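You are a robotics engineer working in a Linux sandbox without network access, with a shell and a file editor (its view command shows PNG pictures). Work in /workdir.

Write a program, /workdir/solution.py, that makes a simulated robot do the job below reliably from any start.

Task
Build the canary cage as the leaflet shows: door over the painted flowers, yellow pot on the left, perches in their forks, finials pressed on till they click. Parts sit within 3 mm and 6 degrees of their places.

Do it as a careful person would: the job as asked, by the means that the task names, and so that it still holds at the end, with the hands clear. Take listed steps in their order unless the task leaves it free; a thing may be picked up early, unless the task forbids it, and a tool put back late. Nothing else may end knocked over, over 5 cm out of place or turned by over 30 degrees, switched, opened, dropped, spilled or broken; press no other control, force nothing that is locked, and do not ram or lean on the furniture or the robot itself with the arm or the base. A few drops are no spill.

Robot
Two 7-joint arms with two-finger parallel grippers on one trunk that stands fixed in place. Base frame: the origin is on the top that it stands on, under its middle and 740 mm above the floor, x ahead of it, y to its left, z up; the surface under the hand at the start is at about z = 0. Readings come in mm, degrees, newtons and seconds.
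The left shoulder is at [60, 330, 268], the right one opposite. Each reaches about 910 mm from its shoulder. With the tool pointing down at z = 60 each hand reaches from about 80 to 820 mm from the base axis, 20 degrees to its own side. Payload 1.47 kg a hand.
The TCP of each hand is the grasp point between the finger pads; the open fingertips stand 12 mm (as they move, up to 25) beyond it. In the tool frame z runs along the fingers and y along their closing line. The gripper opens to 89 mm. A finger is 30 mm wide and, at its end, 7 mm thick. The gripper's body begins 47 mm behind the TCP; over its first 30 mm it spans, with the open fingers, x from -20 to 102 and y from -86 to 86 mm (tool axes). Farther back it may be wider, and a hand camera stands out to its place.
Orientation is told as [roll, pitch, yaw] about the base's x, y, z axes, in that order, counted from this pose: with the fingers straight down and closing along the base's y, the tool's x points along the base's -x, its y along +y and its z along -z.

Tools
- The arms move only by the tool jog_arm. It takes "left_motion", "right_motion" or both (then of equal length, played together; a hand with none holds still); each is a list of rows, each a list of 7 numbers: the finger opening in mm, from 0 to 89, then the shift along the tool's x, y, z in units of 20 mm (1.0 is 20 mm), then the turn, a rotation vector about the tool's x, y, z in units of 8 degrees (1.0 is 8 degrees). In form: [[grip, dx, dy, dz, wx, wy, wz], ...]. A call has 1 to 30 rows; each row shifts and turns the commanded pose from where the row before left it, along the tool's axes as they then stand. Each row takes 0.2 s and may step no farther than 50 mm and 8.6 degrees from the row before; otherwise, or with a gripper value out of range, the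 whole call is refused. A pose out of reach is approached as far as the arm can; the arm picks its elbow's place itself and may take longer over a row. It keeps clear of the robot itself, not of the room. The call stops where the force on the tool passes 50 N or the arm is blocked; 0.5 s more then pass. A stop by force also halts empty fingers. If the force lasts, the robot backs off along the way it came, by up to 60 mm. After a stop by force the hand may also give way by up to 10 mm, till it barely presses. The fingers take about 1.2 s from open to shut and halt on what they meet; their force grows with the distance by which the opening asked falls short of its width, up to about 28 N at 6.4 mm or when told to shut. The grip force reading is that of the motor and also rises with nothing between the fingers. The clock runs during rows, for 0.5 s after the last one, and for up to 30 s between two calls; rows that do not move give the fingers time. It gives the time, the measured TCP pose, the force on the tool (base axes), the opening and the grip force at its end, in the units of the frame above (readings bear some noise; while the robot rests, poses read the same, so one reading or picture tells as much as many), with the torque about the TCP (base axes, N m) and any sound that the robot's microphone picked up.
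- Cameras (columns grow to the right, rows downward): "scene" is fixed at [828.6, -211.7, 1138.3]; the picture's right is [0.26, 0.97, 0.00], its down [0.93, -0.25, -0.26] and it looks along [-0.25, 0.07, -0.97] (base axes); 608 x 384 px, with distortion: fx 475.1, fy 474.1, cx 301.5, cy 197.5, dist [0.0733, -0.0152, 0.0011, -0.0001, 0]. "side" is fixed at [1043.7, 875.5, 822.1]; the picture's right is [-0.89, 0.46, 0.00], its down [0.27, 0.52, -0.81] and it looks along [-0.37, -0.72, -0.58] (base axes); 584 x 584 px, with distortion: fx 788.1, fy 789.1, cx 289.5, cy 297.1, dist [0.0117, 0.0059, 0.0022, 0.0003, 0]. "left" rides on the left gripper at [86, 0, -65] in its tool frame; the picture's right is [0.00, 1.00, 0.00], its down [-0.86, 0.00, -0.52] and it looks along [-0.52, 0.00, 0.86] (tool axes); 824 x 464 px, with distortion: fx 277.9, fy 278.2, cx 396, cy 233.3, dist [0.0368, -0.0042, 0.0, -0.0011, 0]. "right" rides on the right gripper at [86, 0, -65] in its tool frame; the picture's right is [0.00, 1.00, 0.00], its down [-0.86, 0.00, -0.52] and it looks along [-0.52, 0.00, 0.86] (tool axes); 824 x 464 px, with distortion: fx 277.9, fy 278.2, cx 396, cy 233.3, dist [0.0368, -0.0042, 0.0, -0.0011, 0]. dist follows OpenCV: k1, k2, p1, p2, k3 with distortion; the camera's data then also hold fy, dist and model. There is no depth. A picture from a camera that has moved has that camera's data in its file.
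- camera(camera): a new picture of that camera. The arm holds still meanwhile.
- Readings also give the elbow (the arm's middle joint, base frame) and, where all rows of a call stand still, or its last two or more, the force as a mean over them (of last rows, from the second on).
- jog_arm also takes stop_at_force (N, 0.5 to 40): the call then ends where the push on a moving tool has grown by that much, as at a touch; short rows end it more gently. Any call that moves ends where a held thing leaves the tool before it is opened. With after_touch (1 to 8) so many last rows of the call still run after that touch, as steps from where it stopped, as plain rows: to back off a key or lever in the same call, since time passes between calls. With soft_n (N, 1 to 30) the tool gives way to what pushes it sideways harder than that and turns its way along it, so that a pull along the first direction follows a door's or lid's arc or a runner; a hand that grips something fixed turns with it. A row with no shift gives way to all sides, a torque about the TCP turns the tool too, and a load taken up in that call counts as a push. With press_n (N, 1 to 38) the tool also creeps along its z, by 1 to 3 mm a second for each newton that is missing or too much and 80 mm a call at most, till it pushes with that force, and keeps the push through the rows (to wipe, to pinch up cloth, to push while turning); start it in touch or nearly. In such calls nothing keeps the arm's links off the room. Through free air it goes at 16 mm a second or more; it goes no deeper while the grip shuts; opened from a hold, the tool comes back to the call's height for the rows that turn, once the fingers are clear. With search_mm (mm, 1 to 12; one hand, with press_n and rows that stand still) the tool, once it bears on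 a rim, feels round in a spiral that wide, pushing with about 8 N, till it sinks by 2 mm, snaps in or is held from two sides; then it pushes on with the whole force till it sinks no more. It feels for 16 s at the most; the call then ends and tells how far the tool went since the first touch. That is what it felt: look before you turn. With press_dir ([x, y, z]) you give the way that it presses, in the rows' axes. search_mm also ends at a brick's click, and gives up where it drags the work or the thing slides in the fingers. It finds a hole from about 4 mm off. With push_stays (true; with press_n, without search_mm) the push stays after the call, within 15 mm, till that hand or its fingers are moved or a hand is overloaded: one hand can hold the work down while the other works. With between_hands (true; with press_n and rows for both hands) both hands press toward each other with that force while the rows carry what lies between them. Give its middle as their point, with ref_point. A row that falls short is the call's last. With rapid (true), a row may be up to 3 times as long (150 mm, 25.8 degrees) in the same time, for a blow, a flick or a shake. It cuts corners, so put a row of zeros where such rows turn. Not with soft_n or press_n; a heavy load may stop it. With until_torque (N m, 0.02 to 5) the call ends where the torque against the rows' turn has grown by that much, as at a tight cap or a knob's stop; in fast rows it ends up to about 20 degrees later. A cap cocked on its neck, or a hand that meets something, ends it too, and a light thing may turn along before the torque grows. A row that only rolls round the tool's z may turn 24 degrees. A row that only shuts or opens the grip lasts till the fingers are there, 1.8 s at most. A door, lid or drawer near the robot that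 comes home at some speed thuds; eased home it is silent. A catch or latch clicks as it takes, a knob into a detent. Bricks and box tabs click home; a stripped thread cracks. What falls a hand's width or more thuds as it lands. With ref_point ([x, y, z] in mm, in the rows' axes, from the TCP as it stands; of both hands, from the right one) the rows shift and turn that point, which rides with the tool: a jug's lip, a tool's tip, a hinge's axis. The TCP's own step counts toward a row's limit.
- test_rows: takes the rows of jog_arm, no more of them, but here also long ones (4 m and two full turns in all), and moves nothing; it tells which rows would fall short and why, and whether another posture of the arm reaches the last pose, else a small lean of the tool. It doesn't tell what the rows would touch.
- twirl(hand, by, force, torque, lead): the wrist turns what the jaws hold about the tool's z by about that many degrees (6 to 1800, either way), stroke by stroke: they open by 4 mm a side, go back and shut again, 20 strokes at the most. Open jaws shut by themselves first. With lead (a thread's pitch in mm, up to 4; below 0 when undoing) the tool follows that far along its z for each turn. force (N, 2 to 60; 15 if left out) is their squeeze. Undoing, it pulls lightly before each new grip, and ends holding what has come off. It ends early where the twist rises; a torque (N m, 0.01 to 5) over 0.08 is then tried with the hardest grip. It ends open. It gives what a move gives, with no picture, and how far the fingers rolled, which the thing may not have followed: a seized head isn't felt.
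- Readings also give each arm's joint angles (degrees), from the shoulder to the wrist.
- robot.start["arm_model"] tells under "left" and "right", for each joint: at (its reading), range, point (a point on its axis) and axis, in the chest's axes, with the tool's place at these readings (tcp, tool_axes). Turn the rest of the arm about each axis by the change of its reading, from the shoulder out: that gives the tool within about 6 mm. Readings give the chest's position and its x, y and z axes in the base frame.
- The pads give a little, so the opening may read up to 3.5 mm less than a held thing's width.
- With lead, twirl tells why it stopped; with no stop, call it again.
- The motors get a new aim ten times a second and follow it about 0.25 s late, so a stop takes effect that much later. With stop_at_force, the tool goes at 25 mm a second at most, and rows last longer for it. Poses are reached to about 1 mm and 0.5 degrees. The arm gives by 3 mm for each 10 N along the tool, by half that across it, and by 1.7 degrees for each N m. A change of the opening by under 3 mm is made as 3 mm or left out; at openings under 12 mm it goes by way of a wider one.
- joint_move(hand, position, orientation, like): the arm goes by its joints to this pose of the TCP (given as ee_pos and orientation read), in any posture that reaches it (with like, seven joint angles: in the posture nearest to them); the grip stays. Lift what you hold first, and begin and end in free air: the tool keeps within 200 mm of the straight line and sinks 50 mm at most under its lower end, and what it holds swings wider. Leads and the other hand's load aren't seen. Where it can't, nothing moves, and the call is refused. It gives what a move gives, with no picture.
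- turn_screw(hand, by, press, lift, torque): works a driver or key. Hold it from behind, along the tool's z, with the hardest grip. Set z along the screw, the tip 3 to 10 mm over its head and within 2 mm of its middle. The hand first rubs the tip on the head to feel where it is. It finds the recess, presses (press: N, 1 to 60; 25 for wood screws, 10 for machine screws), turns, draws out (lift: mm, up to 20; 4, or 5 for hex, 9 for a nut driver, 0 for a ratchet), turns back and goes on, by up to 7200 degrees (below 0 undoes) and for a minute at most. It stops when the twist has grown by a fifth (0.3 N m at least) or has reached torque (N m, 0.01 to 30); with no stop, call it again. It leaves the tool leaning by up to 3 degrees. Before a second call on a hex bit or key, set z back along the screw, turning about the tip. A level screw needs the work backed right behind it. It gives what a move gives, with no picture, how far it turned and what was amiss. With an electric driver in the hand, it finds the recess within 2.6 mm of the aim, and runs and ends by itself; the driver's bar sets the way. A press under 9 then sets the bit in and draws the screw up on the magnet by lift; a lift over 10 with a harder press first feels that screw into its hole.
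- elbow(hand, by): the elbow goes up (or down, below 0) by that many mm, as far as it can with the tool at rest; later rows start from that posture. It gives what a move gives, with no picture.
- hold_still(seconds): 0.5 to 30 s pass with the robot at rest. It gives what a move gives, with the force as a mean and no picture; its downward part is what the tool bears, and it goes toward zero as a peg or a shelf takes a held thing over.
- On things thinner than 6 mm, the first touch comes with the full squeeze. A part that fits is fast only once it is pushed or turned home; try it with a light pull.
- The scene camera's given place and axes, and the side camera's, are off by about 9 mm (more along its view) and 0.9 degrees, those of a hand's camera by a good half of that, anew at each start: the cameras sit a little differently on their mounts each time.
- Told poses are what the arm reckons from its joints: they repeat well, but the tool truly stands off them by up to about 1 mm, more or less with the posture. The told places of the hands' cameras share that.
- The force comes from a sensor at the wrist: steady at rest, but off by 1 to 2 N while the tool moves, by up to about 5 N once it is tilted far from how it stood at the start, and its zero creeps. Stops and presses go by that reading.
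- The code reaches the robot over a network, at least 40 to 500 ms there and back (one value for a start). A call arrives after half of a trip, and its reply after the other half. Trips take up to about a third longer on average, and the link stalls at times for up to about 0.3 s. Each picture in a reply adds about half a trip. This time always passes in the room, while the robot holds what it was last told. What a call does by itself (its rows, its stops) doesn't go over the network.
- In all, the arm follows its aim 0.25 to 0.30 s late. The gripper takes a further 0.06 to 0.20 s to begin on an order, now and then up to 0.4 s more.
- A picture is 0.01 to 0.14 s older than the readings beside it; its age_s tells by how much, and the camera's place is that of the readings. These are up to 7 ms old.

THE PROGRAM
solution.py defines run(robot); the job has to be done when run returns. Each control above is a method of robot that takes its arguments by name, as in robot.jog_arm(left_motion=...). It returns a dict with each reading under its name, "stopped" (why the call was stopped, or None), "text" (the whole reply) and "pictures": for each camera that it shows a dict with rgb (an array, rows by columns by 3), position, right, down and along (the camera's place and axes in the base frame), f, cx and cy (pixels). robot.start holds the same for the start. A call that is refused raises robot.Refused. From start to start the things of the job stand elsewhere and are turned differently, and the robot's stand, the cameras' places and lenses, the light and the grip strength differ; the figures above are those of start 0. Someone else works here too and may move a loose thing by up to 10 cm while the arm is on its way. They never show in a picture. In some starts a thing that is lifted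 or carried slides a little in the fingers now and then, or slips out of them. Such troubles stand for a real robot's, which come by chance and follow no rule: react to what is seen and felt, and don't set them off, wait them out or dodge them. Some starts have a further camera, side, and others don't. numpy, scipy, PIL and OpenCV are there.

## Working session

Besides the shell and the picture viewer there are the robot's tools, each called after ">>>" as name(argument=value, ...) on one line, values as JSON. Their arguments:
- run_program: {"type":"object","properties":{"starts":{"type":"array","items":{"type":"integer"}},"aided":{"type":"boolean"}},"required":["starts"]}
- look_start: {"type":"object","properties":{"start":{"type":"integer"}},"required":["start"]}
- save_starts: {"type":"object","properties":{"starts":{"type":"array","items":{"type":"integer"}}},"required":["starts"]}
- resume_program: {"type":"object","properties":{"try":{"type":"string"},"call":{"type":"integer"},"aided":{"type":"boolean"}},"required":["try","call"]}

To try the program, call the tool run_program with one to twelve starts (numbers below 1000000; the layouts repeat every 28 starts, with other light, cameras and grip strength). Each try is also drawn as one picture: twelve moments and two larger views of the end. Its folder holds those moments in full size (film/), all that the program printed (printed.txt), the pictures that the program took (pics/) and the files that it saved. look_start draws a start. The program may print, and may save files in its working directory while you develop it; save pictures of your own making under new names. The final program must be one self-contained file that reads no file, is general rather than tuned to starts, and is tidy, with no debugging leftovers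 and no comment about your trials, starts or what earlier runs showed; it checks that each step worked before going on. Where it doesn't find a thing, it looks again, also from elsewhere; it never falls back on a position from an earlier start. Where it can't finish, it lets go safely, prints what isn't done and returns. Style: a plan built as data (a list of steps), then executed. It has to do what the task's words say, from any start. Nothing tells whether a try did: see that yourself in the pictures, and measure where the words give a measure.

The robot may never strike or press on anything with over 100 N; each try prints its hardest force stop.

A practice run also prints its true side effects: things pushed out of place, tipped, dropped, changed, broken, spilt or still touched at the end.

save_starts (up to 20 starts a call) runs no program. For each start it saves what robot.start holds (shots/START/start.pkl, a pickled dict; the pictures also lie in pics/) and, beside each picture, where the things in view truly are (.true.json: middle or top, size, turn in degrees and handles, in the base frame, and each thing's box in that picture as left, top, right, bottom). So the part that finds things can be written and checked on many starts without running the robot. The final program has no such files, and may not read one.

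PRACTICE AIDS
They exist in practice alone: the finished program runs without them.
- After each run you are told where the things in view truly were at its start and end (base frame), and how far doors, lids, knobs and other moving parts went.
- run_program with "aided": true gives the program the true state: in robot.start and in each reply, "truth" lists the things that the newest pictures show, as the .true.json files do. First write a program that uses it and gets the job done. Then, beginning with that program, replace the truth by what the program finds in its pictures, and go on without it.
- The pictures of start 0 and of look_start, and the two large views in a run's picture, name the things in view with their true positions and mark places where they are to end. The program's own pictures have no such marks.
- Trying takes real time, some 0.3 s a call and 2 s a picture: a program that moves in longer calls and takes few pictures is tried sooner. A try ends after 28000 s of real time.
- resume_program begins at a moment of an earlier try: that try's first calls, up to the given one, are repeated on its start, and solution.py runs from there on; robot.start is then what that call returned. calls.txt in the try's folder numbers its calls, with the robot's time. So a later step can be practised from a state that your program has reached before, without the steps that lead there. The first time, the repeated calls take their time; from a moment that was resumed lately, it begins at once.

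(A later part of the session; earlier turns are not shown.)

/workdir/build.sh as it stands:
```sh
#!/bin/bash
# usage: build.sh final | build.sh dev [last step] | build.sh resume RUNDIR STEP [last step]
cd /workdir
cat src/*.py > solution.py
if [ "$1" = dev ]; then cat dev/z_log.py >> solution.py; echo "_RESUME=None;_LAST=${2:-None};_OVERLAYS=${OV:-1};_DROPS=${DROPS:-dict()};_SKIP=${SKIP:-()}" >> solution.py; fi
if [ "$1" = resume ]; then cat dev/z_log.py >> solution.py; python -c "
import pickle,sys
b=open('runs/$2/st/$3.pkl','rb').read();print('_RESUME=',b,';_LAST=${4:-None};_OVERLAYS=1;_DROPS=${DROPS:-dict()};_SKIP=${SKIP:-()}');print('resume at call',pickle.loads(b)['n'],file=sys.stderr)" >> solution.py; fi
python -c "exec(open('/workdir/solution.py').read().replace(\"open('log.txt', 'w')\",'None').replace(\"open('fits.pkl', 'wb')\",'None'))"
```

```bash
cd /workdir; grep -E "recognise|LEG|!!|press_n|sits_right|==" runs/033_start47/log.txt | cut -c1-150 | head -40; ./build.sh dev
```

```text
== 26 finial put on  call 1143  real 0
  recognise finial pics[1146, 1149] r15 0.96/0.69/119(634.7 -610.4 9.5|64.9|[-0.43, -0.9, 0.03]) 0.95/0.69/117(634.9 -610.2 9.2|64.5|[-0.43, -0.9, 0.0
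 LEG finial 4 None 0.7s
 LEG finial 4 None 0.7s
   #1159 t2230 jog r16 [ 659.9 -639.3   35. ] w6.1 F[-0.1 -0.7  0.7] j3=1 {'press_n': 6.0}  
  recognise finial pics[1164, 1167] r15 1.01/0.69/151(650.3 -619.8 9.6|-116.7|[-0.45, -0.89, -0.01]) 0.69/0.36/128(642.6 -639.4 9.7|-107.4|[0.3, 0.95,
  recognise finial pics[1170, 1174] r15 1.03/0.71/143(650.2 -618.7 9.5|64.2|[-0.44, -0.9, 0.0]) 1.01/0.69/144(650.5 -618.8 10.7|-116.4|[-0.44, -0.9, -
 LEG finial 4 None 0.6s
 LEG finial 4 None 0.6s
   #1181 t2266 jog r11 [ 666.1 -637.1   42.3] w6.1 F[-0.2 -1.   5.4] j3=1 {'press_n': 6.0}  
  recognise finial pics[1187, 1190] r15 0.99/0.67/154(661.8 -625.2 9.5|-116.8|[-0.45, -0.89, -0.0]) 0.98/0.66/156(662.0 -624.8 10.5|-116.5|[-0.45, -0.
 LEG finial 4 right rest c12.7 at[21. -0.  6.] z[-1.0, 0.0, -0.0] (661.8 -625.2 9.5|-116.8|[-0.45, -0.89, -0.0])>(436.5 17.2 23.9|-2.1|[-0.71, 0.71, 0
  recognise finial pics[1226, 1230] r15 1.05/0.71/145(434.6 17.8 22.9|135.4|[-0.71, 0.7, -0.0]) 1.03/0.71/145(434.8 17.8 23.5|130.8|[-0.71, 0.7, -0.02
 LEG finial 4 right final c7.9 at[20.3 -0.  20.1] z[-0.5, 0.0, -0.87] (434.6 17.8 22.9|135.4|[-0.71, 0.7, -0.0])>(665.5 -287.8 185.9|-84.8|[-0.0, 0.01
 > sits_right
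  fit sits_right<g finial pics[1263] sup 0.71 n65 d[-0.4  0.6  0.2  1.3  0.1  0. ] -> (664.8 -286.4 186.0|-84.8|[0.0, -0.02, 1.0]) 0.1s 
 < sits_right True
== 27 finial pressed home  call 1263  real 205
   #1270 t2411 jog r12 [ 663.8 -287.4  235.9] w0.0 F[-0.6 -0.3 25.6] j3=-0 {'press_n': 24.0}  ['heard: snap']
```

>>> run_program(starts=[56,57,58,62,63,64,67,68,69,70,72,73])

```text
start 56: the program ran to its end; ended at 2223 s after 1262 calls; force stops 0; side effects: none; picture: runs/034_start56/film.png
truly, at the start (base frame, mm): cage base middle [564.0, -171.0, 17.0], turned 5.0 degrees; floor tray middle [664.0, -442.0, 23.0], turned 96.0 degrees; cage roof middle [507.0, -560.0, 65.0], turned -91.0 degrees; corner post middle [428.0, 261.0, 106.0], turned 92.0 degrees; corner post middle [483.0, 263.0, 106.0], turned 92.0 degrees; corner post middle [538.0, 265.0, 106.0], turned 92.0 degrees; corner post middle [593.0, 268.0, 106.0], turned 92.0 degrees; door panel middle [575.0, 109.0, 84.0], turned 92.0 degrees; back panel middle [532.0, 107.0, 84.0], turned -88.0 degrees; end panel middle [473.0, 139.0, 84.0], turned 92.0 degrees; end panel middle [425.0, 137.0, 84.0], turned 92.0 degrees; perch middle [631.0, 81.0, 28.0], turned 92.0 degrees; perch middle [674.0, 83.0, 28.0], turned 92.0 degrees; seed pot middle [723.0, 108.0, 29.0], turned -99.0 degrees; water pot middle [773.0, 227.0, 18.0], turned -89.0 degrees; finial middle [732.0, -565.0, 23.0], turned -138.0 degrees
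truly, at the end (base frame, mm): cage base middle [564.0, -171.0, 17.0], turned 5.0 degrees; floor tray middle [565.0, -171.0, 33.0], turned -176.0 degrees; cage roof middle [507.0, -560.0, 65.0], turned -91.0 degrees; corner post middle [674.0, -233.0, 102.0], turned 95.0 degrees; corner post middle [454.0, -110.0, 102.0], turned -85.0 degrees; corner post middle [663.0, -93.0, 102.0], turned -175.0 degrees; corner post middle [465.0, -249.0, 102.0], turned 5.0 degrees; door panel middle [580.0, 110.0, 84.0], turned 92.0 degrees; back panel middle [558.0, -109.0, 104.0], turned -175.0 degrees; end panel middle [502.0, 71.0, 31.0], turned 83.0 degrees; end panel middle [460.0, -179.0, 104.0], turned 95.0 degrees; perch middle [631.0, 81.0, 28.0], turned 92.0 degrees; perch middle [674.0, 83.0, 28.0], turned 92.0 degrees; seed pot middle [509.0, -176.0, 43.0], turned -94.0 degrees; water pot middle [619.0, -166.0, 43.0], turned -46.0 degrees; finial middle [734.0, -568.0, 23.0], turned -42.0 degrees
Stopped at end panel fitted : the left arm has no clear way

start 57: the program ran to its end; ended at 307 s after 148 calls; force stops 0; side effects: none; picture: runs/034_start57/film.png
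truly, at the start (base frame, mm): cage base middle [475.0, -3.0, 17.0], turned -131.0 degrees; floor tray middle [726.0, -75.0, 23.0], turned 134.0 degrees; cage roof middle [671.0, -223.0, 65.0], turned 137.0 degrees; corner post middle [90.0, 193.0, 106.0], turned 131.0 degrees; corner post middle [132.0, 229.0, 106.0], turned 131.0 degrees; corner post middle [173.0, 265.0, 106.0], turned 131.0 degrees; corner post middle [215.0, 301.0, 106.0], turned 131.0 degrees; door panel middle [299.0, 164.0, 84.0], turned 131.0 degrees; back panel middle [266.0, 136.0, 84.0], turned -49.0 degrees; end panel middle [200.0, 126.0, 84.0], turned 131.0 degrees; end panel middle [164.0, 95.0, 84.0], turned 131.0 degrees; perch middle [360.0, 177.0, 28.0], turned 131.0 degrees; perch middle [393.0, 205.0, 28.0], turned 131.0 degrees; seed pot middle [289.0, 268.0, 29.0], turned 131.0 degrees; water pot middle [320.0, 343.0, 29.0], turned -136.0 degrees; finial middle [830.0, -150.0, 23.0], turned 117.0 degrees
truly, at the end (base frame, mm): cage base middle [475.0, -3.0, 17.0], turned -131.0 degrees; floor tray middle [726.0, -75.0, 23.0], turned 134.0 degrees; cage roof middle [671.0, -223.0, 65.0], turned 137.0 degrees; corner post middle [90.0, 193.0, 106.0], turned 131.0 degrees; corner post middle [132.0, 229.0, 106.0], turned 131.0 degrees; corner post middle [173.0, 265.0, 106.0], turned 131.0 degrees; corner post middle [215.0, 301.0, 106.0], turned 131.0 degrees; door panel middle [299.0, 164.0, 84.0], turned 131.0 degrees; back panel middle [266.0, 136.0, 84.0], turned -49.0 degrees; end panel middle [200.0, 126.0, 84.0], turned 131.0 degrees; end panel middle [164.0, 95.0, 84.0], turned 131.0 degrees; perch middle [360.0, 177.0, 28.0], turned 131.0 degrees; perch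 middle [393.0, 205.0, 28.0], turned 131.0 degrees; seed pot middle [289.0, 268.0, 29.0], turned 131.0 degrees; water pot middle [320.0, 343.0, 29.0], turned -136.0 degrees; finial middle [830.0, -150.0, 23.0], turned 117.0 degrees
Stopped at tray fitted : no grasp brings the tray to its place

start 58: the program ran to its end; ended at 1902 s after 998 calls; force stops 0; side effects: none; picture: runs/034_start58/film.png
truly, at the start (base frame, mm): cage base middle [528.0, -171.0, 17.0], turned -174.0 degrees; floor tray middle [653.0, -418.0, 23.0], turned 92.0 degrees; cage roof middle [474.0, -470.0, 65.0], turned 92.0 degrees; corner post middle [426.0, 250.0, 106.0], turned 95.0 degrees; corner post middle [481.0, 255.0, 106.0], turned 95.0 degrees; corner post middle [535.0, 259.0, 106.0], turned 95.0 degrees; corner post middle [590.0, 264.0, 106.0], turned 95.0 degrees; door panel middle [579.0, 105.0, 84.0], turned 95.0 degrees; back panel middle [536.0, 101.0, 84.0], turned -85.0 degrees; end panel middle [476.0, 131.0, 84.0], turned 95.0 degrees; end panel middle [428.0, 127.0, 84.0], turned 95.0 degrees; perch middle [636.0, 79.0, 28.0], turned 95.0 degrees; perch middle [679.0, 83.0, 28.0], turned 95.0 degrees; seed pot middle [631.0, 194.0, 29.0], turned 95.0 degrees; water pot middle [666.0, 279.0, 29.0], turned -13.0 degrees; finial middle [683.0, -540.0, 29.0], turned 92.0 degrees
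truly, at the end (base frame, mm): cage base middle [528.0, -171.0, 17.0], turned -174.0 degrees; floor tray middle [528.0, -171.0, 33.0], turned -174.0 degrees; cage roof middle [527.0, -170.0, 226.0], turned -174.0 degrees; corner post middle [625.0, -91.0, 102.0], turned -174.0 degrees; corner post middle [640.0, -229.0, 102.0], turned 96.0 degrees; corner post middle [431.0, -252.0, 102.0], turned 6.0 degrees; corner post middle [416.0, -113.0, 102.0], turned -84.0 degrees; door panel middle [521.0, -107.0, 104.0], turned -174.0 degrees; back panel middle [535.0, -234.0, 104.0], turned 6.0 degrees; end panel middle [424.0, -182.0, 104.0], turned 96.0 degrees; end panel middle [633.0, -159.0, 104.0], turned 96.0 degrees; perch middle [572.0, -167.0, 109.0], turned 96.0 degrees; perch middle [483.0, -176.0, 109.0], turned 96.0 degrees; seed pot middle [582.0, -165.0, 43.0], turned -58.0 degrees; water pot middle [473.0, -177.0, 43.0], turned 40.0 degrees; finial middle [625.0, -91.0, 197.0], turned -159.0 degrees
built 998 calls 2471 s

start 62: the program ran to its end; ended at 1770 s after 898 calls; force stops 0; side effects: none; picture: runs/034_start62/film.png
truly, at the start (base frame, mm): cage base middle [571.0, -156.0, 17.0], turned -10.0 degrees; floor tray middle [682.0, -423.0, 23.0], turned 91.0 degrees; cage roof middle [503.0, -473.0, 65.0], turned 91.0 degrees; corner post middle [422.0, 244.0, 106.0], turned 94.0 degrees; corner post middle [477.0, 248.0, 106.0], turned 94.0 degrees; corner post middle [532.0, 252.0, 106.0], turned 94.0 degrees; corner post middle [587.0, 256.0, 106.0], turned 94.0 degrees; door panel middle [573.0, 97.0, 84.0], turned 94.0 degrees; back panel middle [531.0, 93.0, 84.0], turned -86.0 degrees; end panel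 middle [471.0, 124.0, 84.0], turned 94.0 degrees; end panel middle [423.0, 120.0, 84.0], turned 94.0 degrees; perch middle [631.0, 71.0, 28.0], turned 94.0 degrees; perch middle [673.0, 74.0, 28.0], turned 94.0 degrees; seed pot middle [646.0, 175.0, 29.0], turned -30.0 degrees; water pot middle [701.0, 235.0, 29.0], turned 177.0 degrees; finial middle [711.0, -545.0, 29.0], turned 91.0 degrees
truly, at the end (base frame, mm): cage base middle [571.0, -156.0, 17.0], turned -10.0 degrees; floor tray middle [571.0, -156.0, 33.0], turned 170.0 degrees; cage roof middle [571.0, -156.0, 226.0], turned 171.0 degrees; corner post middle [663.0, -243.0, 102.0], turned 81.0 degrees; corner post middle [687.0, -104.0, 102.0], turned 170.0 degrees; corner post middle [480.0, -70.0, 102.0], turned -100.0 degrees; corner post middle [456.0, -208.0, 102.0], turned -10.0 degrees; door panel middle [560.0, -220.0, 104.0], turned -10.0 degrees; back panel middle [582.0, -94.0, 104.0], turned 171.0 degrees; end panel middle [675.0, -173.0, 104.0], turned -99.0 degrees; end panel middle [468.0, -139.0, 104.0], turned 80.0 degrees; perch middle [528.0, -150.0, 109.0], turned 80.0 degrees; perch middle [616.0, -164.0, 109.0], turned 80.0 degrees; seed pot middle [517.0, -146.0, 43.0], turned -14.0 degrees; water pot middle [625.0, -165.0, 43.0], turned 176.0 degrees; finial middle [663.0, -243.0, 197.0], turned 73.0 degrees
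built 898 calls 2257 s

start 63: the program ran to its end; ended at 1491 s after 904 calls; force stops 0; side effects: none; picture: runs/034_start63/film.png
truly, at the start (base frame, mm): cage base middle [607.0, -160.0, 17.0], turned -15.0 degrees; floor tray middle [690.0, -422.0, 23.0], turned 53.0 degrees; cage roof middle [481.0, -533.0, 65.0], turned -97.0 degrees; corner post middle [433.0, 264.0, 106.0], turned 90.0 degrees; corner post middle [488.0, 263.0, 106.0], turned 90.0 degrees; corner post middle [543.0, 263.0, 106.0], turned 90.0 degrees; corner post middle [598.0, 263.0, 106.0], turned 90.0 degrees; door panel middle [572.0, 105.0, 84.0], turned 90.0 degrees; back panel middle [529.0, 105.0, 84.0], turned -90.0 degrees; end panel middle [472.0, 140.0, 84.0], turned 90.0 degrees; end panel middle [424.0, 141.0, 84.0], turned 90.0 degrees; perch middle [627.0, 75.0, 28.0], turned 90.0 degrees; perch middle [670.0, 75.0, 28.0], turned 90.0 degrees; seed pot middle [659.0, 181.0, 29.0], turned -77.0 degrees; water pot middle [735.0, 272.0, 29.0], turned 13.0 degrees; finial middle [707.0, -560.0, 29.0], turned 86.0 degrees
truly, at the end (base frame, mm): cage base middle [607.0, -160.0, 17.0], turned -15.0 degrees; floor tray middle [607.0, -160.0, 33.0], turned -14.0 degrees; cage roof middle [606.0, -160.0, 226.0], turned -15.0 degrees; corner post middle [487.0, -201.0, 102.0], turned -15.0 degrees; corner post middle [690.0, -254.0, 102.0], turned 75.0 degrees; corner post middle [523.0, -65.0, 102.0], turned -105.0 degrees; corner post middle [726.0, -119.0, 102.0], turned 165.0 degrees; door panel middle [590.0, -223.0, 104.0], turned -15.0 degrees; back panel middle [623.0, -99.0, 104.0], turned -15.0 degrees; end panel middle [708.0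, -187.0, 104.0], turned 75.0 degrees; end panel middle [505.0, -134.0, 104.0], turned 75.0 degrees; perch middle [563.0, -150.0, 113.0], turned 74.0 degrees; perch middle [650.0, -169.0, 113.0], turned 76.0 degrees; seed pot middle [553.0, -146.0, 43.0], turned -56.0 degrees; water pot middle [660.0, -174.0, 43.0], turned 55.0 degrees; finial middle [690.0, -254.0, 197.0], turned 43.0 degrees
built 904 calls 2055 s

start 64: the program ran to its end; ended at 2350 s after 1207 calls; force stops 0; side effects: none; picture: runs/034_start64/film.png
truly, at the start (base frame, mm): cage base middle [491.0, -177.0, 17.0], turned 95.0 degrees; floor tray middle [678.0, -417.0, 23.0], turned 90.0 degrees; cage roof middle [498.0, -465.0, 65.0], turned 90.0 degrees; corner post middle [437.0, 257.0, 106.0], turned 92.0 degrees; corner post middle [492.0, 258.0, 106.0], turned 92.0 degrees; corner post middle [547.0, 260.0, 106.0], turned 92.0 degrees; corner post middle [602.0, 261.0, 106.0], turned 92.0 degrees; door panel middle [582.0, 103.0, 84.0], turned 92.0 degrees; back panel middle [539.0, 102.0, 84.0], turned -88.0 degrees; end panel middle [481.0, 135.0, 84.0], turned 92.0 degrees; end panel middle [433.0, 134.0, 84.0], turned 92.0 degrees; perch middle [637.0, 74.0, 28.0], turned 92.0 degrees; perch middle [680.0, 76.0, 28.0], turned 92.0 degrees; seed pot middle [677.0, 199.0, 29.0], turned 46.0 degrees; water pot middle [744.0, 272.0, 29.0], turned -2.0 degrees; finial middle [705.0, -540.0, 29.0], turned 90.0 degrees
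truly, at the end (base frame, mm): cage base middle [491.0, -177.0, 17.0], turned 95.0 degrees; floor tray middle [491.0, -177.0, 33.0], turned -85.0 degrees; cage roof middle [491.0, -177.0, 226.0], turned -84.0 degrees; corner post middle [570.0, -275.0, 102.0], turned 95.0 degrees; corner post middle [551.0, -66.0, 102.0], turned -175.0 degrees; corner post middle [431.0, -288.0, 102.0], turned 5.0 degrees; corner post middle [412.0, -79.0, 102.0], turned -85.0 degrees; door panel middle [556.0, -172.0, 104.0], turned 95.0 degrees; back panel middle [429.0, -183.0, 104.0], turned -85.0 degrees; end panel middle [481.0, -72.0, 104.0], turned 5.0 degrees; end panel middle [500.0, -281.0, 104.0], turned 5.0 degrees; perch middle [497.0, -222.0, 109.0], turned -175.0 degrees; perch middle [488.0, -133.0, 109.0], turned -175.0 degrees; seed pot middle [496.0, -232.0, 43.0], turned -81.0 degrees; water pot middle [486.0, -123.0, 43.0], turned -75.0 degrees; finial middle [570.0, -275.0, 197.0], turned 60.0 degrees
Stopped at finial put on : no grasp brings the finial 4 to its place

start 67: the program ran to its end; ended at 1546 s after 853 calls; force stops 0; side effects: none; picture: runs/034_start67/film.png
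truly, at the start (base frame, mm): cage base middle [590.0, -170.0, 17.0], turned 90.0 degrees; floor tray middle [672.0, -411.0, 23.0], turned 93.0 degrees; cage roof middle [479.0, -552.0, 65.0], turned 91.0 degrees; corner post middle [445.0, 247.0, 106.0], turned 89.0 degrees; corner post middle [500.0, 246.0, 106.0], turned 89.0 degrees; corner post middle [555.0, 245.0, 106.0], turned 89.0 degrees; corner post middle [610.0, 245.0, 106.0], turned 89.0 degrees; door panel middle [583.0, 87.0, 84.0], turned 89.0 degrees; back panel middle [540.0, 88.0, 84.0], turned -91.0 degrees; end panel middle [483.0, 123.0, 84.0], turned 89.0 degrees; end panel middle [435.0, 124.0, 84.0], turned 89.0 degrees; perch middle [637.0, 56.0, 28.0], turned 89.0 degrees; perch middle [680.0, 56.0, 28.0], turned 89.0 degrees; seed pot middle [644.0, 171.0, 29.0], turned 89.0 degrees; water pot middle [747.0, 193.0, 29.0], turned -166.0 degrees; finial middle [705.0, -532.0, 29.0], turned 93.0 degrees
truly, at the end (base frame, mm): cage base middle [590.0, -170.0, 17.0], turned 90.0 degrees; floor tray middle [591.0, -170.0, 33.0], turned -90.0 degrees; cage roof middle [479.0, -552.0, 65.0], turned 91.0 degrees; corner post middle [660.0, -276.0, 102.0], turned 90.0 degrees; corner post middle [520.0, -275.0, 102.0], turned 0.0 degrees; corner post middle [520.0, -65.0, 102.0], turned -90.0 degrees; corner post middle [660.0, -66.0, 102.0], turned -180.0 degrees; door panel middle [655.0, -170.0, 104.0], turned 90.0 degrees; back panel middle [527.0, -170.0, 104.0], turned -90.0 degrees; end panel middle [590.0, -66.0, 104.0], turned 0.0 degrees; end panel middle [589.0, -275.0, 104.0], turned 0.0 degrees; perch middle [590.0, -214.0, 109.0], turned 0.0 degrees; perch middle [680.0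, 56.0, 28.0], turned 89.0 degrees; seed pot middle [590.0, -225.0, 43.0], turned 173.0 degrees; water pot middle [591.0, -115.0, 43.0], turned 117.0 degrees; finial middle [705.0, -532.0, 29.0], turned 93.0 degrees
Stopped at perch fitted : the perch does not sit right

start 68: the program ran to its end; ended at 1541 s after 963 calls; force stops 0; side effects: none; picture: runs/034_start68/film.png
truly, at the start (base frame, mm): cage base middle [585.0, -175.0, 17.0], turned -18.0 degrees; floor tray middle [660.0, -427.0, 23.0], turned 91.0 degrees; cage roof middle [481.0, -478.0, 65.0], turned 91.0 degrees; corner post middle [426.0, 256.0, 106.0], turned 94.0 degrees; corner post middle [480.0, 260.0, 106.0], turned 94.0 degrees; corner post middle [535.0, 264.0, 106.0], turned 94.0 degrees; corner post middle [590.0, 267.0, 106.0], turned 94.0 degrees; door panel middle [576.0, 108.0, 84.0], turned 94.0 degrees; back panel middle [533.0, 105.0, 84.0], turned -86.0 degrees; end panel middle [474.0, 136.0, 84.0], turned 94.0 degrees; end panel middle [426.0, 133.0, 84.0], turned 94.0 degrees; perch middle [633.0, 82.0, 28.0], turned 94.0 degrees; perch middle [676.0, 84.0, 28.0], turned 94.0 degrees; seed pot middle [630.0, 197.0, 29.0], turned 94.0 degrees; water pot middle [650.0, 257.0, 29.0], turned -55.0 degrees; finial middle [674.0, -543.0, 23.0], turned 142.0 degrees
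truly, at the end (base frame, mm): cage base middle [585.0, -175.0, 17.0], turned -18.0 degrees; floor tray middle [585.0, -175.0, 33.0], turned 162.0 degrees; cage roof middle [586.0, -175.0, 226.0], turned 162.0 degrees; corner post middle [464.0, -209.0, 102.0], turned -18.0 degrees; corner post middle [664.0, -273.0, 102.0], turned 72.0 degrees; corner post middle [507.0, -76.0, 102.0], turned -108.0 degrees; corner post middle [707.0, -140.0, 102.0], turned 162.0 degrees; door panel middle [565.0, -236.0, 104.0], turned -18.0 degrees; back panel middle [604.0, -115.0, 104.0], turned 162.0 degrees; end panel middle [686.0, -206.0, 104.0], turned 72.0 degrees; end panel middle [485.0, -143.0, 104.0], turned 72.0 degrees; perch middle [542.0, -160.0, 109.0], turned 72.0 degrees; perch middle [628.0, -189.0, 109.0], turned 72.0 degrees; seed pot middle [533.0, -158.0, 43.0], turned -100.0 degrees; water pot middle [638.0, -191.0, 43.0], turned -14.0 degrees; finial middle [464.0, -209.0, 197.0], turned -109.0 degrees
built 963 calls 2078 s

start 69: the program ran to its end; ended at 1788 s after 949 calls; force stops 0; side effects: none; picture: runs/034_start69/film.png
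truly, at the start (base frame, mm): cage base middle [594.0, -160.0, 17.0], turned 8.0 degrees; floor tray middle [705.0, -404.0, 23.0], turned 107.0 degrees; cage roof middle [509.0, -433.0, 65.0], turned 85.0 degrees; corner post middle [437.0, 264.0, 106.0], turned 90.0 degrees; corner post middle [492.0, 264.0, 106.0], turned 90.0 degrees; corner post middle [547.0, 264.0, 106.0], turned 90.0 degrees; corner post middle [602.0, 264.0, 106.0], turned 90.0 degrees; door panel middle [577.0, 106.0, 84.0], turned 90.0 degrees; back panel middle [534.0, 106.0, 84.0], turned -90.0 degrees; end panel middle [477.0, 141.0, 84.0], turned 90.0 degrees; end panel middle [429.0, 141.0, 84.0], turned 90.0 degrees; perch middle [632.0, 76.0, 28.0], turned 90.0 degrees; perch middle [675.0, 76.0, 28.0], turned 90.0 degrees; seed pot middle [637.0, 191.0, 29.0], turned 90.0 degrees; water pot middle [732.0, 269.0, 29.0], turned -104.0 degrees; finial middle [709.0, -524.0, 29.0], turned 85.0 degrees
truly, at the end (base frame, mm): cage base middle [573.0, -168.0, 17.0], turned 8.0 degrees; floor tray middle [572.0, -169.0, 33.0], turned -172.0 degrees; cage roof middle [573.0, -168.0, 226.0], turned -172.0 degrees; corner post middle [479.0, -253.0, 102.0], turned 8.0 degrees; corner post middle [687.0, -222.0, 102.0], turned 98.0 degrees; corner post middle [459.0, -114.0, 102.0], turned -82.0 degrees; corner post middle [667.0, -84.0, 102.0], turned -172.0 degrees; door panel middle [582.0, -233.0, 104.0], turned 8.0 degrees; back panel middle [563.0, -106.0, 104.0], turned -172.0 degrees; end panel middle [677.0, -153.0, 104.0], turned 98.0 degrees; end panel middle [469.0, -183.0, 104.0], turned 98.0 degrees; perch middle [527.0, -173.0, 109.0], turned 98.0 degrees; perch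 middle [618.0, -162.0, 109.0], turned 98.0 degrees; seed pot middle [517.0, -177.0, 43.0], turned -68.0 degrees; water pot middle [627.0, -161.0, 43.0], turned -98.0 degrees; finial middle [479.0, -253.0, 197.0], turned -149.0 degrees
Stopped at finial put on : no grasp brings the finial 4 to its place

start 70: the program ran to its end; ended at 1751 s after 908 calls; force stops 0; side effects: none; picture: runs/034_start70/film.png
truly, at the start (base frame, mm): cage base middle [539.0, -168.0, 17.0], turned 16.0 degrees; floor tray middle [690.0, -404.0, 23.0], turned 82.0 degrees; cage roof middle [495.0, -478.0, 65.0], turned 94.0 degrees; corner post middle [430.0, 238.0, 106.0], turned 90.0 degrees; corner post middle [485.0, 238.0, 106.0], turned 90.0 degrees; corner post middle [540.0, 238.0, 106.0], turned 90.0 degrees; corner post middle [595.0, 238.0, 106.0], turned 90.0 degrees; door panel middle [569.0, 80.0, 84.0], turned 90.0 degrees; back panel middle [526.0, 80.0, 84.0], turned -90.0 degrees; end panel middle [469.0, 115.0, 84.0], turned 90.0 degrees; end panel middle [421.0, 115.0, 84.0], turned 90.0 degrees; perch middle [624.0, 50.0, 28.0], turned 90.0 degrees; perch middle [667.0, 50.0, 28.0], turned 90.0 degrees; seed pot middle [630.0, 165.0, 29.0], turned 90.0 degrees; water pot middle [673.0, 261.0, 29.0], turned 56.0 degrees; finial middle [730.0, -551.0, 23.0], turned -3.0 degrees
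truly, at the end (base frame, mm): cage base middle [539.0, -168.0, 17.0], turned 16.0 degrees; floor tray middle [539.0, -168.0, 33.0], turned 16.0 degrees; cage roof middle [539.0, -168.0, 226.0], turned -164.0 degrees; corner post middle [660.0, -206.0, 102.0], turned 106.0 degrees; corner post middle [621.0, -72.0, 102.0], turned -164.0 degrees; corner post middle [419.0, -130.0, 102.0], turned -74.0 degrees; corner post middle [458.0, -265.0, 102.0], turned 16.0 degrees; door panel middle [557.0, -230.0, 104.0], turned 16.0 degrees; back panel middle [522.0, -107.0, 104.0], turned -164.0 degrees; end panel middle [640.0, -138.0, 104.0], turned 107.0 degrees; end panel middle [439.0, -197.0, 104.0], turned 106.0 degrees; perch middle [496.0, -179.0, 109.0], turned 106.0 degrees; perch middle [583.0, -156.0, 109.0], turned 106.0 degrees; seed pot middle [486.0, -184.0, 43.0], turned -64.0 degrees; water pot middle [592.0, -153.0, 43.0], turned 146.0 degrees; finial middle [730.0, -548.0, 22.0], turned 86.0 degrees
Stopped at finial put on : the left arm has no clear way

start 72: the program ran to its end; ended at 2118 s after 1299 calls; force stops 0; side effects: none; picture: runs/034_start72/film.png
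truly, at the start (base frame, mm): cage base middle [619.0, -186.0, 17.0], turned -11.0 degrees; floor tray middle [681.0, -422.0, 23.0], turned 92.0 degrees; cage roof middle [481.0, -491.0, 65.0], turned 89.0 degrees; corner post middle [433.0, 216.0, 106.0], turned 95.0 degrees; corner post middle [487.0, 220.0, 106.0], turned 95.0 degrees; corner post middle [542.0, 225.0, 106.0], turned 95.0 degrees; corner post middle [597.0, 229.0, 106.0], turned 95.0 degrees; door panel middle [585.0, 70.0, 84.0], turned 95.0 degrees; back panel middle [542.0, 66.0, 84.0], turned -85.0 degrees; end panel middle [483.0, 96.0, 84.0], turned 95.0 degrees; end panel middle [435.0, 92.0, 84.0], turned 95.0 degrees; perch middle [642.0, 44.0, 28.0], turned 95.0 degrees; perch middle [685.0, 48.0, 28.0], turned 95.0 degrees; seed pot middle [638.0, 159.0, 29.0], turned 95.0 degrees; water pot middle [736.0, 186.0, 29.0], turned 96.0 degrees; finial middle [701.0, -574.0, 23.0], turned -163.0 degrees
truly, at the end (base frame, mm): cage base middle [619.0, -186.0, 17.0], turned -11.0 degrees; floor tray middle [619.0, -186.0, 33.0], turned 169.0 degrees; cage roof middle [619.0, -186.0, 226.0], turned 169.0 degrees; corner post middle [502.0, -235.0, 102.0], turned -11.0 degrees; corner post middle [709.0, -276.0, 102.0], turned 79.0 degrees; corner post middle [736.0, -138.0, 102.0], turned 169.0 degrees; corner post middle [530.0, -97.0, 102.0], turned -101.0 degrees; door panel middle [607.0, -250.0, 104.0], turned -11.0 degrees; back panel middle [632.0, -124.0, 104.0], turned 169.0 degrees; end panel middle [722.0, -207.0, 104.0], turned 79.0 degrees; end panel middle [516.0, -166.0, 104.0], turned 79.0 degrees; perch middle [575.0, -176.0, 109.0], turned 79.0 degrees; perch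 middle [664.0, -193.0, 109.0], turned 79.0 degrees; seed pot middle [565.0, -176.0, 43.0], turned 121.0 degrees; water pot middle [673.0, -197.0, 43.0], turned 115.0 degrees; finial middle [709.0, -276.0, 197.0], turned -79.0 degrees
built 1299 calls 2847 s

start 73: the program ran to its end; ended at 1166 s after 743 calls; force stops 1, the hardest at 69 N; side effects: cage finial0 on the floor; picture: runs/034_start73/film.png
truly, at the start (base frame, mm): cage base middle [518.0, -170.0, 17.0], turned -85.0 degrees; floor tray middle [667.0, -425.0, 23.0], turned 94.0 degrees; cage roof middle [491.0, -486.0, 65.0], turned 94.0 degrees; corner post middle [444.0, 255.0, 106.0], turned 91.0 degrees; corner post middle [499.0, 255.0, 106.0], turned 91.0 degrees; corner post middle [554.0, 256.0, 106.0], turned 91.0 degrees; corner post middle [609.0, 256.0, 106.0], turned 91.0 degrees; door panel middle [585.0, 98.0, 84.0], turned 91.0 degrees; back panel middle [542.0, 98.0, 84.0], turned -89.0 degrees; end panel middle [485.0, 132.0, 84.0], turned 91.0 degrees; end panel middle [437.0, 132.0, 84.0], turned 91.0 degrees; perch middle [640.0, 69.0, 28.0], turned 91.0 degrees; perch middle [683.0, 69.0, 28.0], turned 91.0 degrees; seed pot middle [644.0, 184.0, 29.0], turned 91.0 degrees; water pot middle [698.0, 287.0, 29.0], turned -156.0 degrees; finial middle [735.0, -539.0, 23.0], turned 107.0 degrees
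truly, at the end (base frame, mm): cage base middle [520.0, -170.0, 17.0], turned -84.0 degrees; floor tray middle [520.0, -171.0, 33.0], turned -85.0 degrees; cage roof middle [491.0, -486.0, 65.0], turned 94.0 degrees; corner post middle [460.0, -282.0, 102.0], turned 6.0 degrees; corner post middle [599.0, -268.0, 102.0], turned 94.0 degrees; corner post middle [581.0, -57.0, 102.0], turned -174.0 degrees; corner post middle [440.0, -73.0, 102.0], turned -84.0 degrees; door panel middle [585.0, 98.0, 84.0], turned 91.0 degrees; back panel middle [531.0, -24.0, 97.0], turned -66.0 degrees; end panel middle [484.0, 132.0, 84.0], turned 90.0 degrees; end panel middle [442.0, 132.0, 84.0], turned 91.0 degrees; perch middle [640.0, 69.0, 28.0], turned 91.0 degrees; perch middle [683.0, 69.0, 28.0], turned 91.0 degrees; seed pot middle [514.0, -116.0, 43.0], turned -41.0 degrees; water pot middle [525.0, -225.0, 43.0], turned -141.0 degrees; finial middle [1367.0, -745.0, -732.0], turned -58.0 degrees
Stopped at back panel fitted : the right arm was stopped: stopped in row 7 (right hand): the force on the tool passed its limit at 69 N (the readings are from after the stop); the commanded pose is now the measured one
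```

```bash
cd /workdir; for s in 56 57 58 62 63 64 67 68 69 70 72 73; do echo "--- $s"; grep -E "^==|!!" runs/034_start$s/log.txt | awk '/^==/{h=$2" "$3" "$4;next}{print h": "$0}' | cut -c1-130 | uniq -c | head -14; done
```

```text
--- 56
      1 16 end panel:  !! Trouble the end panel 2 does not go in
      8 16 end panel:  !! NoWay the left arm has no clear way
      1 16 end panel:  !! Trouble the end panel 2 does not go in
     54 16 end panel:  !! NoWay the left arm has no clear way
--- 57
     10 7 tray fitted:  !! Trouble no grasp brings the tray to its place
--- 58
      3 16 end panel:  !! NoWay the left arm has no clear way
--- 62
--- 63
      1 14 back panel:  !! Trouble the back panel is not where it was
--- 64
      1 7 tray fitted:  !! Slipped it slipped out of the right hand
      2 14 back panel:  !! NoWay the left arm has no clear way
      1 24 finial put:  !! Trouble the finial 3 does not go in
      1 24 finial put:  !! Slipped it slipped out of the left hand
     10 28 finial put:  !! Trouble no grasp brings the finial 4 to its place
--- 67
      1 19 perch fitted:  !! Trouble the perch does not sit right
--- 68
--- 69
     10 28 finial put:  !! Trouble no grasp brings the finial 4 to its place
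--- 70
      1 15 end panel:  !! NoWay the left arm has no clear way
      1 20 roof fitted:  !! Trouble the roof is not where it was
      9 26 finial put:  !! NoWay the left arm has no clear way
--- 72
      1 7 tray fitted:  !! Trouble the tray does not go in
      1 8 yellow pot:  !! Trouble the yellow pot is not where it was
      1 14 back panel:  !! NoWay the right arm does not reach that far
--- 73
      2 14 back panel:  !! Trouble the back panel does not go in
      1 14 back panel:  !! Trouble the right arm was stopped: stopped in row 7 (right hand): the force on the tool passed its limit at 69 
```

```bash
cd /workdir; cat dev/lg.sh; cat dev/pn.py; cat dev/rp.py; cat dev/t59.py; cat dev/ov.py
```

```text
#!/bin/bash
# lg.sh RUN FROM [N] [all]
f=runs/$1/log.txt
if [ -n "$4" ]; then sed -n "/^== $2 /,\$p" $f; else sed -n "/^== $2 /,\$p" $f | grep -v '^   #'; fi | sed -E 's/ [0-9]+\.[0-9]s$//; s/\[0\.0, -?0\.0, 1\.0\]|\[-0\.0, -?0\.0, 1\.0\]/up/g; s/  +/ /g; s/measure_//' | cut -c1-${W:-150} | head -${3:-40}
# helpers: views by call number from a run (tool pose etc. from logs is not needed: camera data is in json)
exec(open('/workdir/dev/t31.py').read().split("if __name__")[0])
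def pics(run):
    fs=[f for f in sorted(glob.glob(f'runs/{run}/pics/*.png'),key=lambda f:int(os.path.basename(f).split('_')[0])) if '/000_' not in f]
    calls=[l for l in open(f'runs/{run}/calls.txt') if 'camera' in l]
    return {int(re.match(r'\s*(\d+)',l)[1]):f for l,f in zip(calls,fs)}
def vw(b,run,n):
    f=pics(run)[n];p=json.load(open(f[:-3]+'json'));p['rgb']=cv2.imread(f)[...,::-1].copy();p['n']=n
    side=f.split('_')[-1][:-4]
    if side=='scene': return View(p,b.scene_correction)
    a=b.arms[side=='right'];v=View(p,a.correction);return View(p,a.correction,v.told@inv(EYE),float(os.environ.get('OP',30)))
import glob,os,json,pickle,re,sys
os.chdir('/workdir')
exec(''.join(open(f).read() for f in sorted(glob.glob('/workdir/src/*.py'))))
np.set_printoptions(precision=2,suppress=True,linewidth=200)
pad=lambda c:np.r_[c,0,0][:11]
def MODELS():
    return {'leaflet': leaflet_model(), 'base': base_model(), 'board': board_model(),'mat': mat_model(), 'roof': roof_model(), 'tray': tray_model(),'yellow pot': pot_model('yellow'), 'blue pot': pot_model('blue'),'post':POST,'back panel':LONG_PANEL,'end':END_PANEL,'perch':PERCH,'finial':FINIAL}
M=MODELS()
def picture(run,k):
    f=[f for f in sorted(glob.glob(f'runs/{run}/pics/*.png'),key=lambda f:int(os.path.basename(f).split('_')[0])) if '/000_' not in f][k-1];p=json.load(open(f[:-3]+'json'));p['rgb']=cv2.imread(f)[...,::-1].copy();return p
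def centre(model,pose):
    P = np.vstack([apply(s.pose, grid(*[(-h, h) for h in s.half])) for s in model.solids]); return apply(pose, ((P.min(0) + P.max(0)) / 2)[None])[0]
def recs(pat):
    for d in sorted(glob.glob(f'runs/{pat}')):
        run=d[5:];L=[l for l in open(d+'/log.txt') if l.startswith('  fit ')];f=open(d+'/fits.pkl','rb')
        for l in L:
            r=pickle.load(f);r['run']=run;r['line']=l;m=re.search(r'T\[(.*?)\]',l)
            r['true']=centre(M[r['name']],r['out'])+np.array(m[1].split(),float) if m and r['name'] in M else None
            r['n']=r['views'][-1][0] if r['views'] else 0
            yield r
def rviews(r): return [View(picture(r['run'],k),pad(c),t,o) for n,k,c,t,o in r['views']]
def rsolids(r): return [Solid(*s) for s in r['solids']]
def refit(r,model=None,views=None,**k):
    a=dict(pose=r['pose'],solids=rsolids(r),spread=r['spread'],frame=r['frame'],riders=[(M[n],l) for n,l in r['riders']]);a.update(k)
    return fit(views or rviews(r),model or M[r['name']],**a)
def draw(v,items,solids=(),z=2,crop=True):
    im=cv2.resize(v.picture['rgb'][...,::-1],None,fx=z,fy=z,interpolation=cv2.INTER_CUBIC);us=[]
    for m,p in items:
        E=Edges(v,m,p,list(solids)).scan(4);o,w=E.match(.6);us+=list(E.pixels)
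        for u,ww in zip(E.pixels,w): cv2.circle(im,tuple(int(round(((a+.5)*z-.5)*8)) for a in u),8,(255,0,255) if ww>.4 else (0,255,255),-1,cv2.LINE_AA,3)
    if us and crop:
        lo=np.maximum(np.min(us,0)*z-70,0).astype(int);hi=(np.max(us,0)*z+70).astype(int);im=im[lo[1]:hi[1],lo[0]:hi[0]]
    return im
def show(ims,H=400,cols=3):
    ims=[cv2.resize(i,None,fx=min(H/i.shape[0],1500/cols/i.shape[1]),fy=min(H/i.shape[0],1500/cols/i.shape[1]),interpolation=cv2.INTER_AREA) for i in ims]
    ims=[np.pad(i[:H],((0,max(0,H-i.shape[0])),(0,3),(0,0))) for i in ims]
    rows=[np.hstack(ims[k:k+cols]) for k in range(0,len(ims),cols)];W=max(r.shape[1] for r in rows)
    cv2.imwrite('/workdir/v/a.png',np.vstack([np.pad(r,((0,0),(0,W-r.shape[1]),(0,0))) for r in rows]))
exec(open('/workdir/dev/pn.py').read())
run=sys.argv[1];ps=pics(run)
ims=[cv2.imread(ps[int(n)]) for n in sys.argv[4:]]
show(ims,int(sys.argv[2]),int(sys.argv[3]))
import sys,cv2,glob,numpy as np
# ov.py H cols RUN:pattern ...
H,cols=int(sys.argv[1]),int(sys.argv[2]);ims=[]
for a in sys.argv[3:]:
    run,pats=a.split(':')
    for p in pats.split(','):
        for f in sorted(glob.glob(f'/workdir/runs/{run}/ov/{p.zfill(4) if p.isdigit() else p}*')):
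            i=cv2.imread(f);s=min(H/i.shape[0],1500/cols*1.3/i.shape[1]);i=cv2.resize(i,None,fx=s,fy=s,interpolation=cv2.INTER_CUBIC if s>1 else cv2.INTER_AREA)
            i=np.pad(i,((0,H-i.shape[0]),(0,3),(0,0))) if i.shape[0]<=H else i[:H]
            cv2.putText(i,f.split('/')[-1][:4],(3,16),0,.5,(0,255,0),1);ims.append(i)
rows=[np.hstack(ims[k:k+cols]) for k in range(0,len(ims),cols)];W=max(r.shape[1] for r in rows)
cv2.imwrite('/workdir/v/a.png',np.vstack([np.pad(r,((0,0),(0,W-r.shape[1]),(0,0))) for r in rows]));print(W,len(ims))
```

```bash
cd /workdir; W=190 dev/lg.sh 034_start63 14 40; echo; W=190 dev/lg.sh 034_start67 19 32
```

```text
== 14 back panel fitted call 312 real 878
 LEG back panel right final c3.6 at[ 28. 0. 145.6] z[0.0, 0.0, -1.0] (521.5 105.6 14.6|-90.1|up)>(624.0 -92.0 34.2|165.3|up)
 > take
 fit look_again<seize back panel pics[320] sup 0.61 n189 d[ 1.2 2.9 0. 0.2 -0.2 -0.1] -> (524.4 104.4 14.6|-90.2|[-0.0, 0.01, 1.0]) 0.2s 
 fit look_again<seize back panel pics[325] sup 0.41 n188 d[-0.4 -0.7 -0.2 -0.3 0.1 0.1] -> (523.7 104.8 14.4|-90.0|up) 0.2s 
 !! Trouble the back panel is not where it was
 > recover
 > find_again
 fit find_again<fit_part board pics[330] sup 0.56 n1031 d[ 0.4 0.1 1.4 1. -0.3 -0.2] -> (572.0 145.8 1.4|-0.3|[-0.0, -0.02, 1.0]) 0.9s 
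 fit find_again<fit_part board pics[330] sup 0.56 n1032 d[-1.5 0.5 1.3 1. -0.2 0.1] -> (572.0 145.8 1.3|-0.3|[-0.0, -0.02, 1.0]) 1.0s 
 fit find_again<fit_part board pics[330] sup 0.10 n1091 d[-3.5 6.9 0.1 0.1 0.1 -1.1] -> (532.7 371.4 0.1|-89.9|up) 1.0s 
 fit find_again<fit_part board pics[334, 337] sup 0.56 n1895 d[-0.5 -0. -0.2 -0.2 0.1 0.2] -> (571.5 145.7 -0.2|-0.1|up) 2.1s 
 > locate
 fit check_racks<inspect end pics[340, 344, 349] sup 0.71 n290 d[ 0. 1.1 -0.6 0.1 0.1 0. ] -> (422.3 141.0 13.4|89.9|up) 0.3s 
 fit check_racks<inspect end pics[340, 344, 349] sup 0.71 n291 d[ 0. 1.1 -0.6 3.6 0.1 0. ] -> (422.4 141.0 13.4|89.9|up) 0.3s 
 fit check_racks<inspect end pics[340, 344, 349] sup 0.47 n294 d[-0.4 -1.3 -0.3 -1.8 -0.4 -0. ] -> (424.8 140.6 13.6|89.9|[0.03, -0.0, 1.0]) 0.3s 
 fit check_racks<inspect end pics[340, 344, 349] sup 0.72 n432 d[ 0.2 1.3 -0.1 0.3 -0.1 -0.1] -> (470.1 141.1 13.9|89.9|[0.01, 0.0, 1.0]) 0.4s 
 fit check_racks<inspect end pics[340, 344, 349] sup 0.72 n444 d[ 0.4 1.2 0. 3.8 -0.1 -0.1] -> (470.3 141.3 13.9|89.8|[0.01, 0.0, 1.0]) 0.4s 
 fit check_racks<inspect end pics[340, 344, 349] sup 0.71 n447 d[ 0.4 1.4 -0.1 -3.2 -0.1 -0.1] -> (470.1 141.3 14.0|89.8|[0.01, 0.0, 1.0]) 0.3s 
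 fit check_racks<inspect back panel pics[340, 344, 349] sup 0.63 n530 d[-0.2 -0.9 0.4 -0.4 -0.3 -0.1] -> (577.4 105.6 14.4|89.8|[-0.01, -0.0, 1.0]) 0.4s 
 fit check_racks<inspect back panel pics[340, 344, 349] sup 0.63 n532 d[-0.2 -1. 0.4 3.1 -0.2 -0.1] -> (577.5 105.6 14.5|89.8|[-0.01, -0.0, 1.0]) 0.4s 
 fit check_racks<inspect back panel pics[340, 344, 349] sup 0.62 n531 d[-0.3 -0.3 -0. -3.6 -0.2 -0.1] -> (576.7 105.4 13.9|89.8|up) 0.4s 
 recognise back panel pics[340, 344, 349] r60 0.77/0.55/647(521.6 105.7 155.0|89.9|[0.0, 0.0, -1.0]) 0.76/0.55/652(521.0 105.6 14.4|-90.1|up) 0.76/0.55/651(521.0 105.5 14.2|-90.1|up)
 LEG back panel right relay c11.7 at[ 0. 0. -10.6] zup (521.6 105.7 155.0|89.9|[0.0, 0.0, -1.0])>(461.0 -34.0 368.0|-13.0|[-0.27, 0.89, -0.37])
 LEG back panel left relay c11.7 at[-109.1 0. 70. ] z[1.0, 0.0, 0.0] (461.0 -34.0 368.0|-13.0|[-0.27, 0.89, -0.37])>(472.5 47.6 309.1|-63.4|[-0.35, -0.71, 0.61])
 LEG back panel right final c11.7 at[ 28. 0. 145.6] z[0.0, 0.0, -1.0] (472.5 47.6 309.1|-63.4|[-0.35, -0.71, 0.61])>(624.0 -92.0 34.2|165.3|up)
 > take
 fit look_again<seize back panel pics[357] sup 0.59 n162 d[-0. -1.5 0.1 -0. 0.5 -0.1] -> (522.3 104.2 155.1|89.8|[-0.01, 0.0, -1.0]) 0.1s 
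 fit look_again<seize back panel pics[361] sup 0.58 n163 d[ 0.3 -0. 0.2 -0.1 -0.4 0.2] -> (522.0 104.3 155.3|90.0|[-0.0, -0.0, -1.0]) 0.1s 
 fit look_again<seize back panel pics[366] sup 0.53 n152 d[ 0.1 -0.3 0.1 0. 0.1 0. ] -> (522.3 104.0 155.4|90.0|[-0.0, -0.0, -1.0]) 0.1s 
 > hand_over
 > look_across
 fit look_across<g back panel pics[377] sup 0.62 n267 d[-2.5 0.4 1.7 0.4 -0. -2.1] -> (460.4 -31.4 366.2|-11.7|[-0.29, 0.88, -0.38]) 0.2s 
 fit look_across<g back panel pics[377] sup 0.63 n266 d[-2.5 0.3 1.7 0.3 -0. -2. ] -> (460.5 -31.3 366.3|-11.8|[-0.29, 0.88, -0.38]) 0.2s 
 fit look_across<g back panel pics[377] sup 0.63 n268 d[ 1. 0.6 -1.9 0.3 -0. -2. ] -> (460.4 -31.4 366.2|-11.8|[-0.29, 0.88, -0.38]) 0.2s 
 fit look_again<seize back panel pics[382] sup 0.65 n167 d[ 0.7 -0.5 0.2 -0.1 -0.2 0.3] -> (461.5 -31.5 366.8|-12.7|[-0.27, 0.89, -0.37]) 0.2s 
 fit look_again<seize back panel pics[386] sup 0.69 n178 d[-0.2 0. -0.5 0.1 0.2 0.2] -> (461.6 -31.6 366.1|-12.4|[-0.28, 0.89, -0.37]) 0.1s 
 fit look_again<seize back panel pics[391] sup 0.70 n180 d[-0.3 -0.6 0.7 -0.1 -0.1 -0.2] -> (461.1 -32.2 366.9|-12.7|[-0.27, 0.89, -0.37]) 0.2s 
 > hand_over
 > look_across

== 19 perch fitted call 649 real 1625
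 LEG perch 2 None
 LEG perch 2 None
 fit look_again<roll_out perch pics[657] sup 0.59 n50 d[ 0.7 -1. -0.1 0.2 0. 0. ] -> (683.1 56.1 29.9|73.8|[-0.01, -1.0, 0.0]) 0.1s 
 > locate
 recognise perch pics[664, 668] r32 1.01/0.57/117(681.6 55.4 28.0|-75.0|[-0.02, -1.0, -0.0]) 0.80/0.36/107(682.6 55.4 19.9|89.1|[-0.02, -1.0, 0.0]) 0.03/0.16/117(670.9 56.3 29.8|82.6|[0.02, 
 recognise perch pics[671, 675] r15 1.19/0.78/113(681.2 55.4 27.7|70.0|[-0.01, -1.0, 0.0]) 0.92/0.49/107(679.3 55.8 19.9|89.1|[0.02, 1.0, -0.0])
 LEG perch 2 None
 LEG perch 2 None
 fit look_again<roll_out perch pics[678] sup 0.65 n46 d[ 1.4 -1. -0.1 0.2 -0. 0.2] -> (682.5 54.4 27.7|-18.8|[-0.01, -1.0, -0.0]) 0.1s 
 > locate
 recognise perch pics[685, 689] r32 1.21/0.79/112(681.4 55.3 27.8|-70.9|[-0.02, -1.0, -0.0]) 0.77/0.32/109(682.6 55.3 19.8|-90.7|[-0.01, -1.0, -0.0]) 0.02/0.18/110(670.2 54.3 26.7|83.1|[-0.0
 recognise perch pics[692, 696] r15 1.23/0.82/114(681.1 55.5 27.6|25.2|[-0.02, -1.0, 0.0]) 0.91/0.47/107(679.0 55.9 19.2|89.2|[0.01, 1.0, -0.01])
 LEG perch 2 None
 LEG perch 2 None
 fit look_again<roll_out perch pics[699] sup 0.67 n45 d[ 1.2 -0.8 0.1 -0.1 0. 0.1] -> (682.2 54.7 27.8|68.3|[-0.01, -1.0, 0.0]) 0.1s 
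 > locate
 recognise perch pics[706, 710] r32 1.21/0.78/114(682.2 55.6 27.9|-66.8|[-0.02, -1.0, -0.0]) 0.81/0.36/105(683.2 55.7 19.7|89.2|[-0.02, -1.0, 0.0]) 0.12/0.20/113(674.0 55.5 28.0|86.0|[0.0, -
 recognise perch pics[713, 717] r15 1.18/0.76/115(681.7 55.5 27.6|16.2|[-0.02, -1.0, 0.0]) 0.95/0.52/107(679.9 56.0 19.7|90.0|[-0.02, -1.0, 0.0])
 LEG perch 2 None
 LEG perch 2 None
 fit look_again<roll_out perch pics[720] sup 0.67 n47 d[ 1.1 -0.8 -0.2 0.1 -0. 0.2] -> (682.8 54.8 27.4|-62.3|[-0.01, -1.0, -0.0]) 0.1s 
 > locate
 recognise perch pics[727, 731] r32 0.97/0.52/114(682.4 55.3 27.9|-56.9|[-0.02, -1.0, -0.0]) 0.80/0.36/106(682.7 55.5 19.9|-90.8|[-0.01, -1.0, -0.0]) 0.02/0.16/111(670.5 54.6 26.9|83.6|[-0.0
 recognise perch pics[734, 738] r15 1.22/0.81/114(680.9 55.6 27.8|64.0|[-0.02, -1.0, 0.0]) 0.92/0.49/107(678.9 56.0 19.8|-90.9|[0.02, 1.0, 0.0])
 LEG perch 2 None
 LEG perch 2 None
 fit look_again<roll_out perch pics[741] sup 0.64 n45 d[ 1.5 -0.9 0. -0.1 0. 0.2] -> (682.4 54.7 27.8|76.0|[-0.01, -1.0, 0.0]) 0.1s 
 > locate
 recognise perch pics[748, 752] r32 1.21/0.78/113(681.6 55.3 27.7|-65.1|[-0.02, -1.0, -0.0]) 0.81/0.36/106(682.7 55.3 19.6|-90.8|[-0.01, -1.0, -0.0]) 0.05/0.14/114(672.4 55.6 28.0|80.1|[-0.0
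 recognise perch pics[755, 759] r15 1.23/0.83/114(681.0 55.5 27.6|43.8|[-0.02, -1.0, 0.0]) 0.93/0.50/104(679.1 55.9 19.8|-90.9|[0.02, 1.0, 0.0])
 LEG perch 2 None
```

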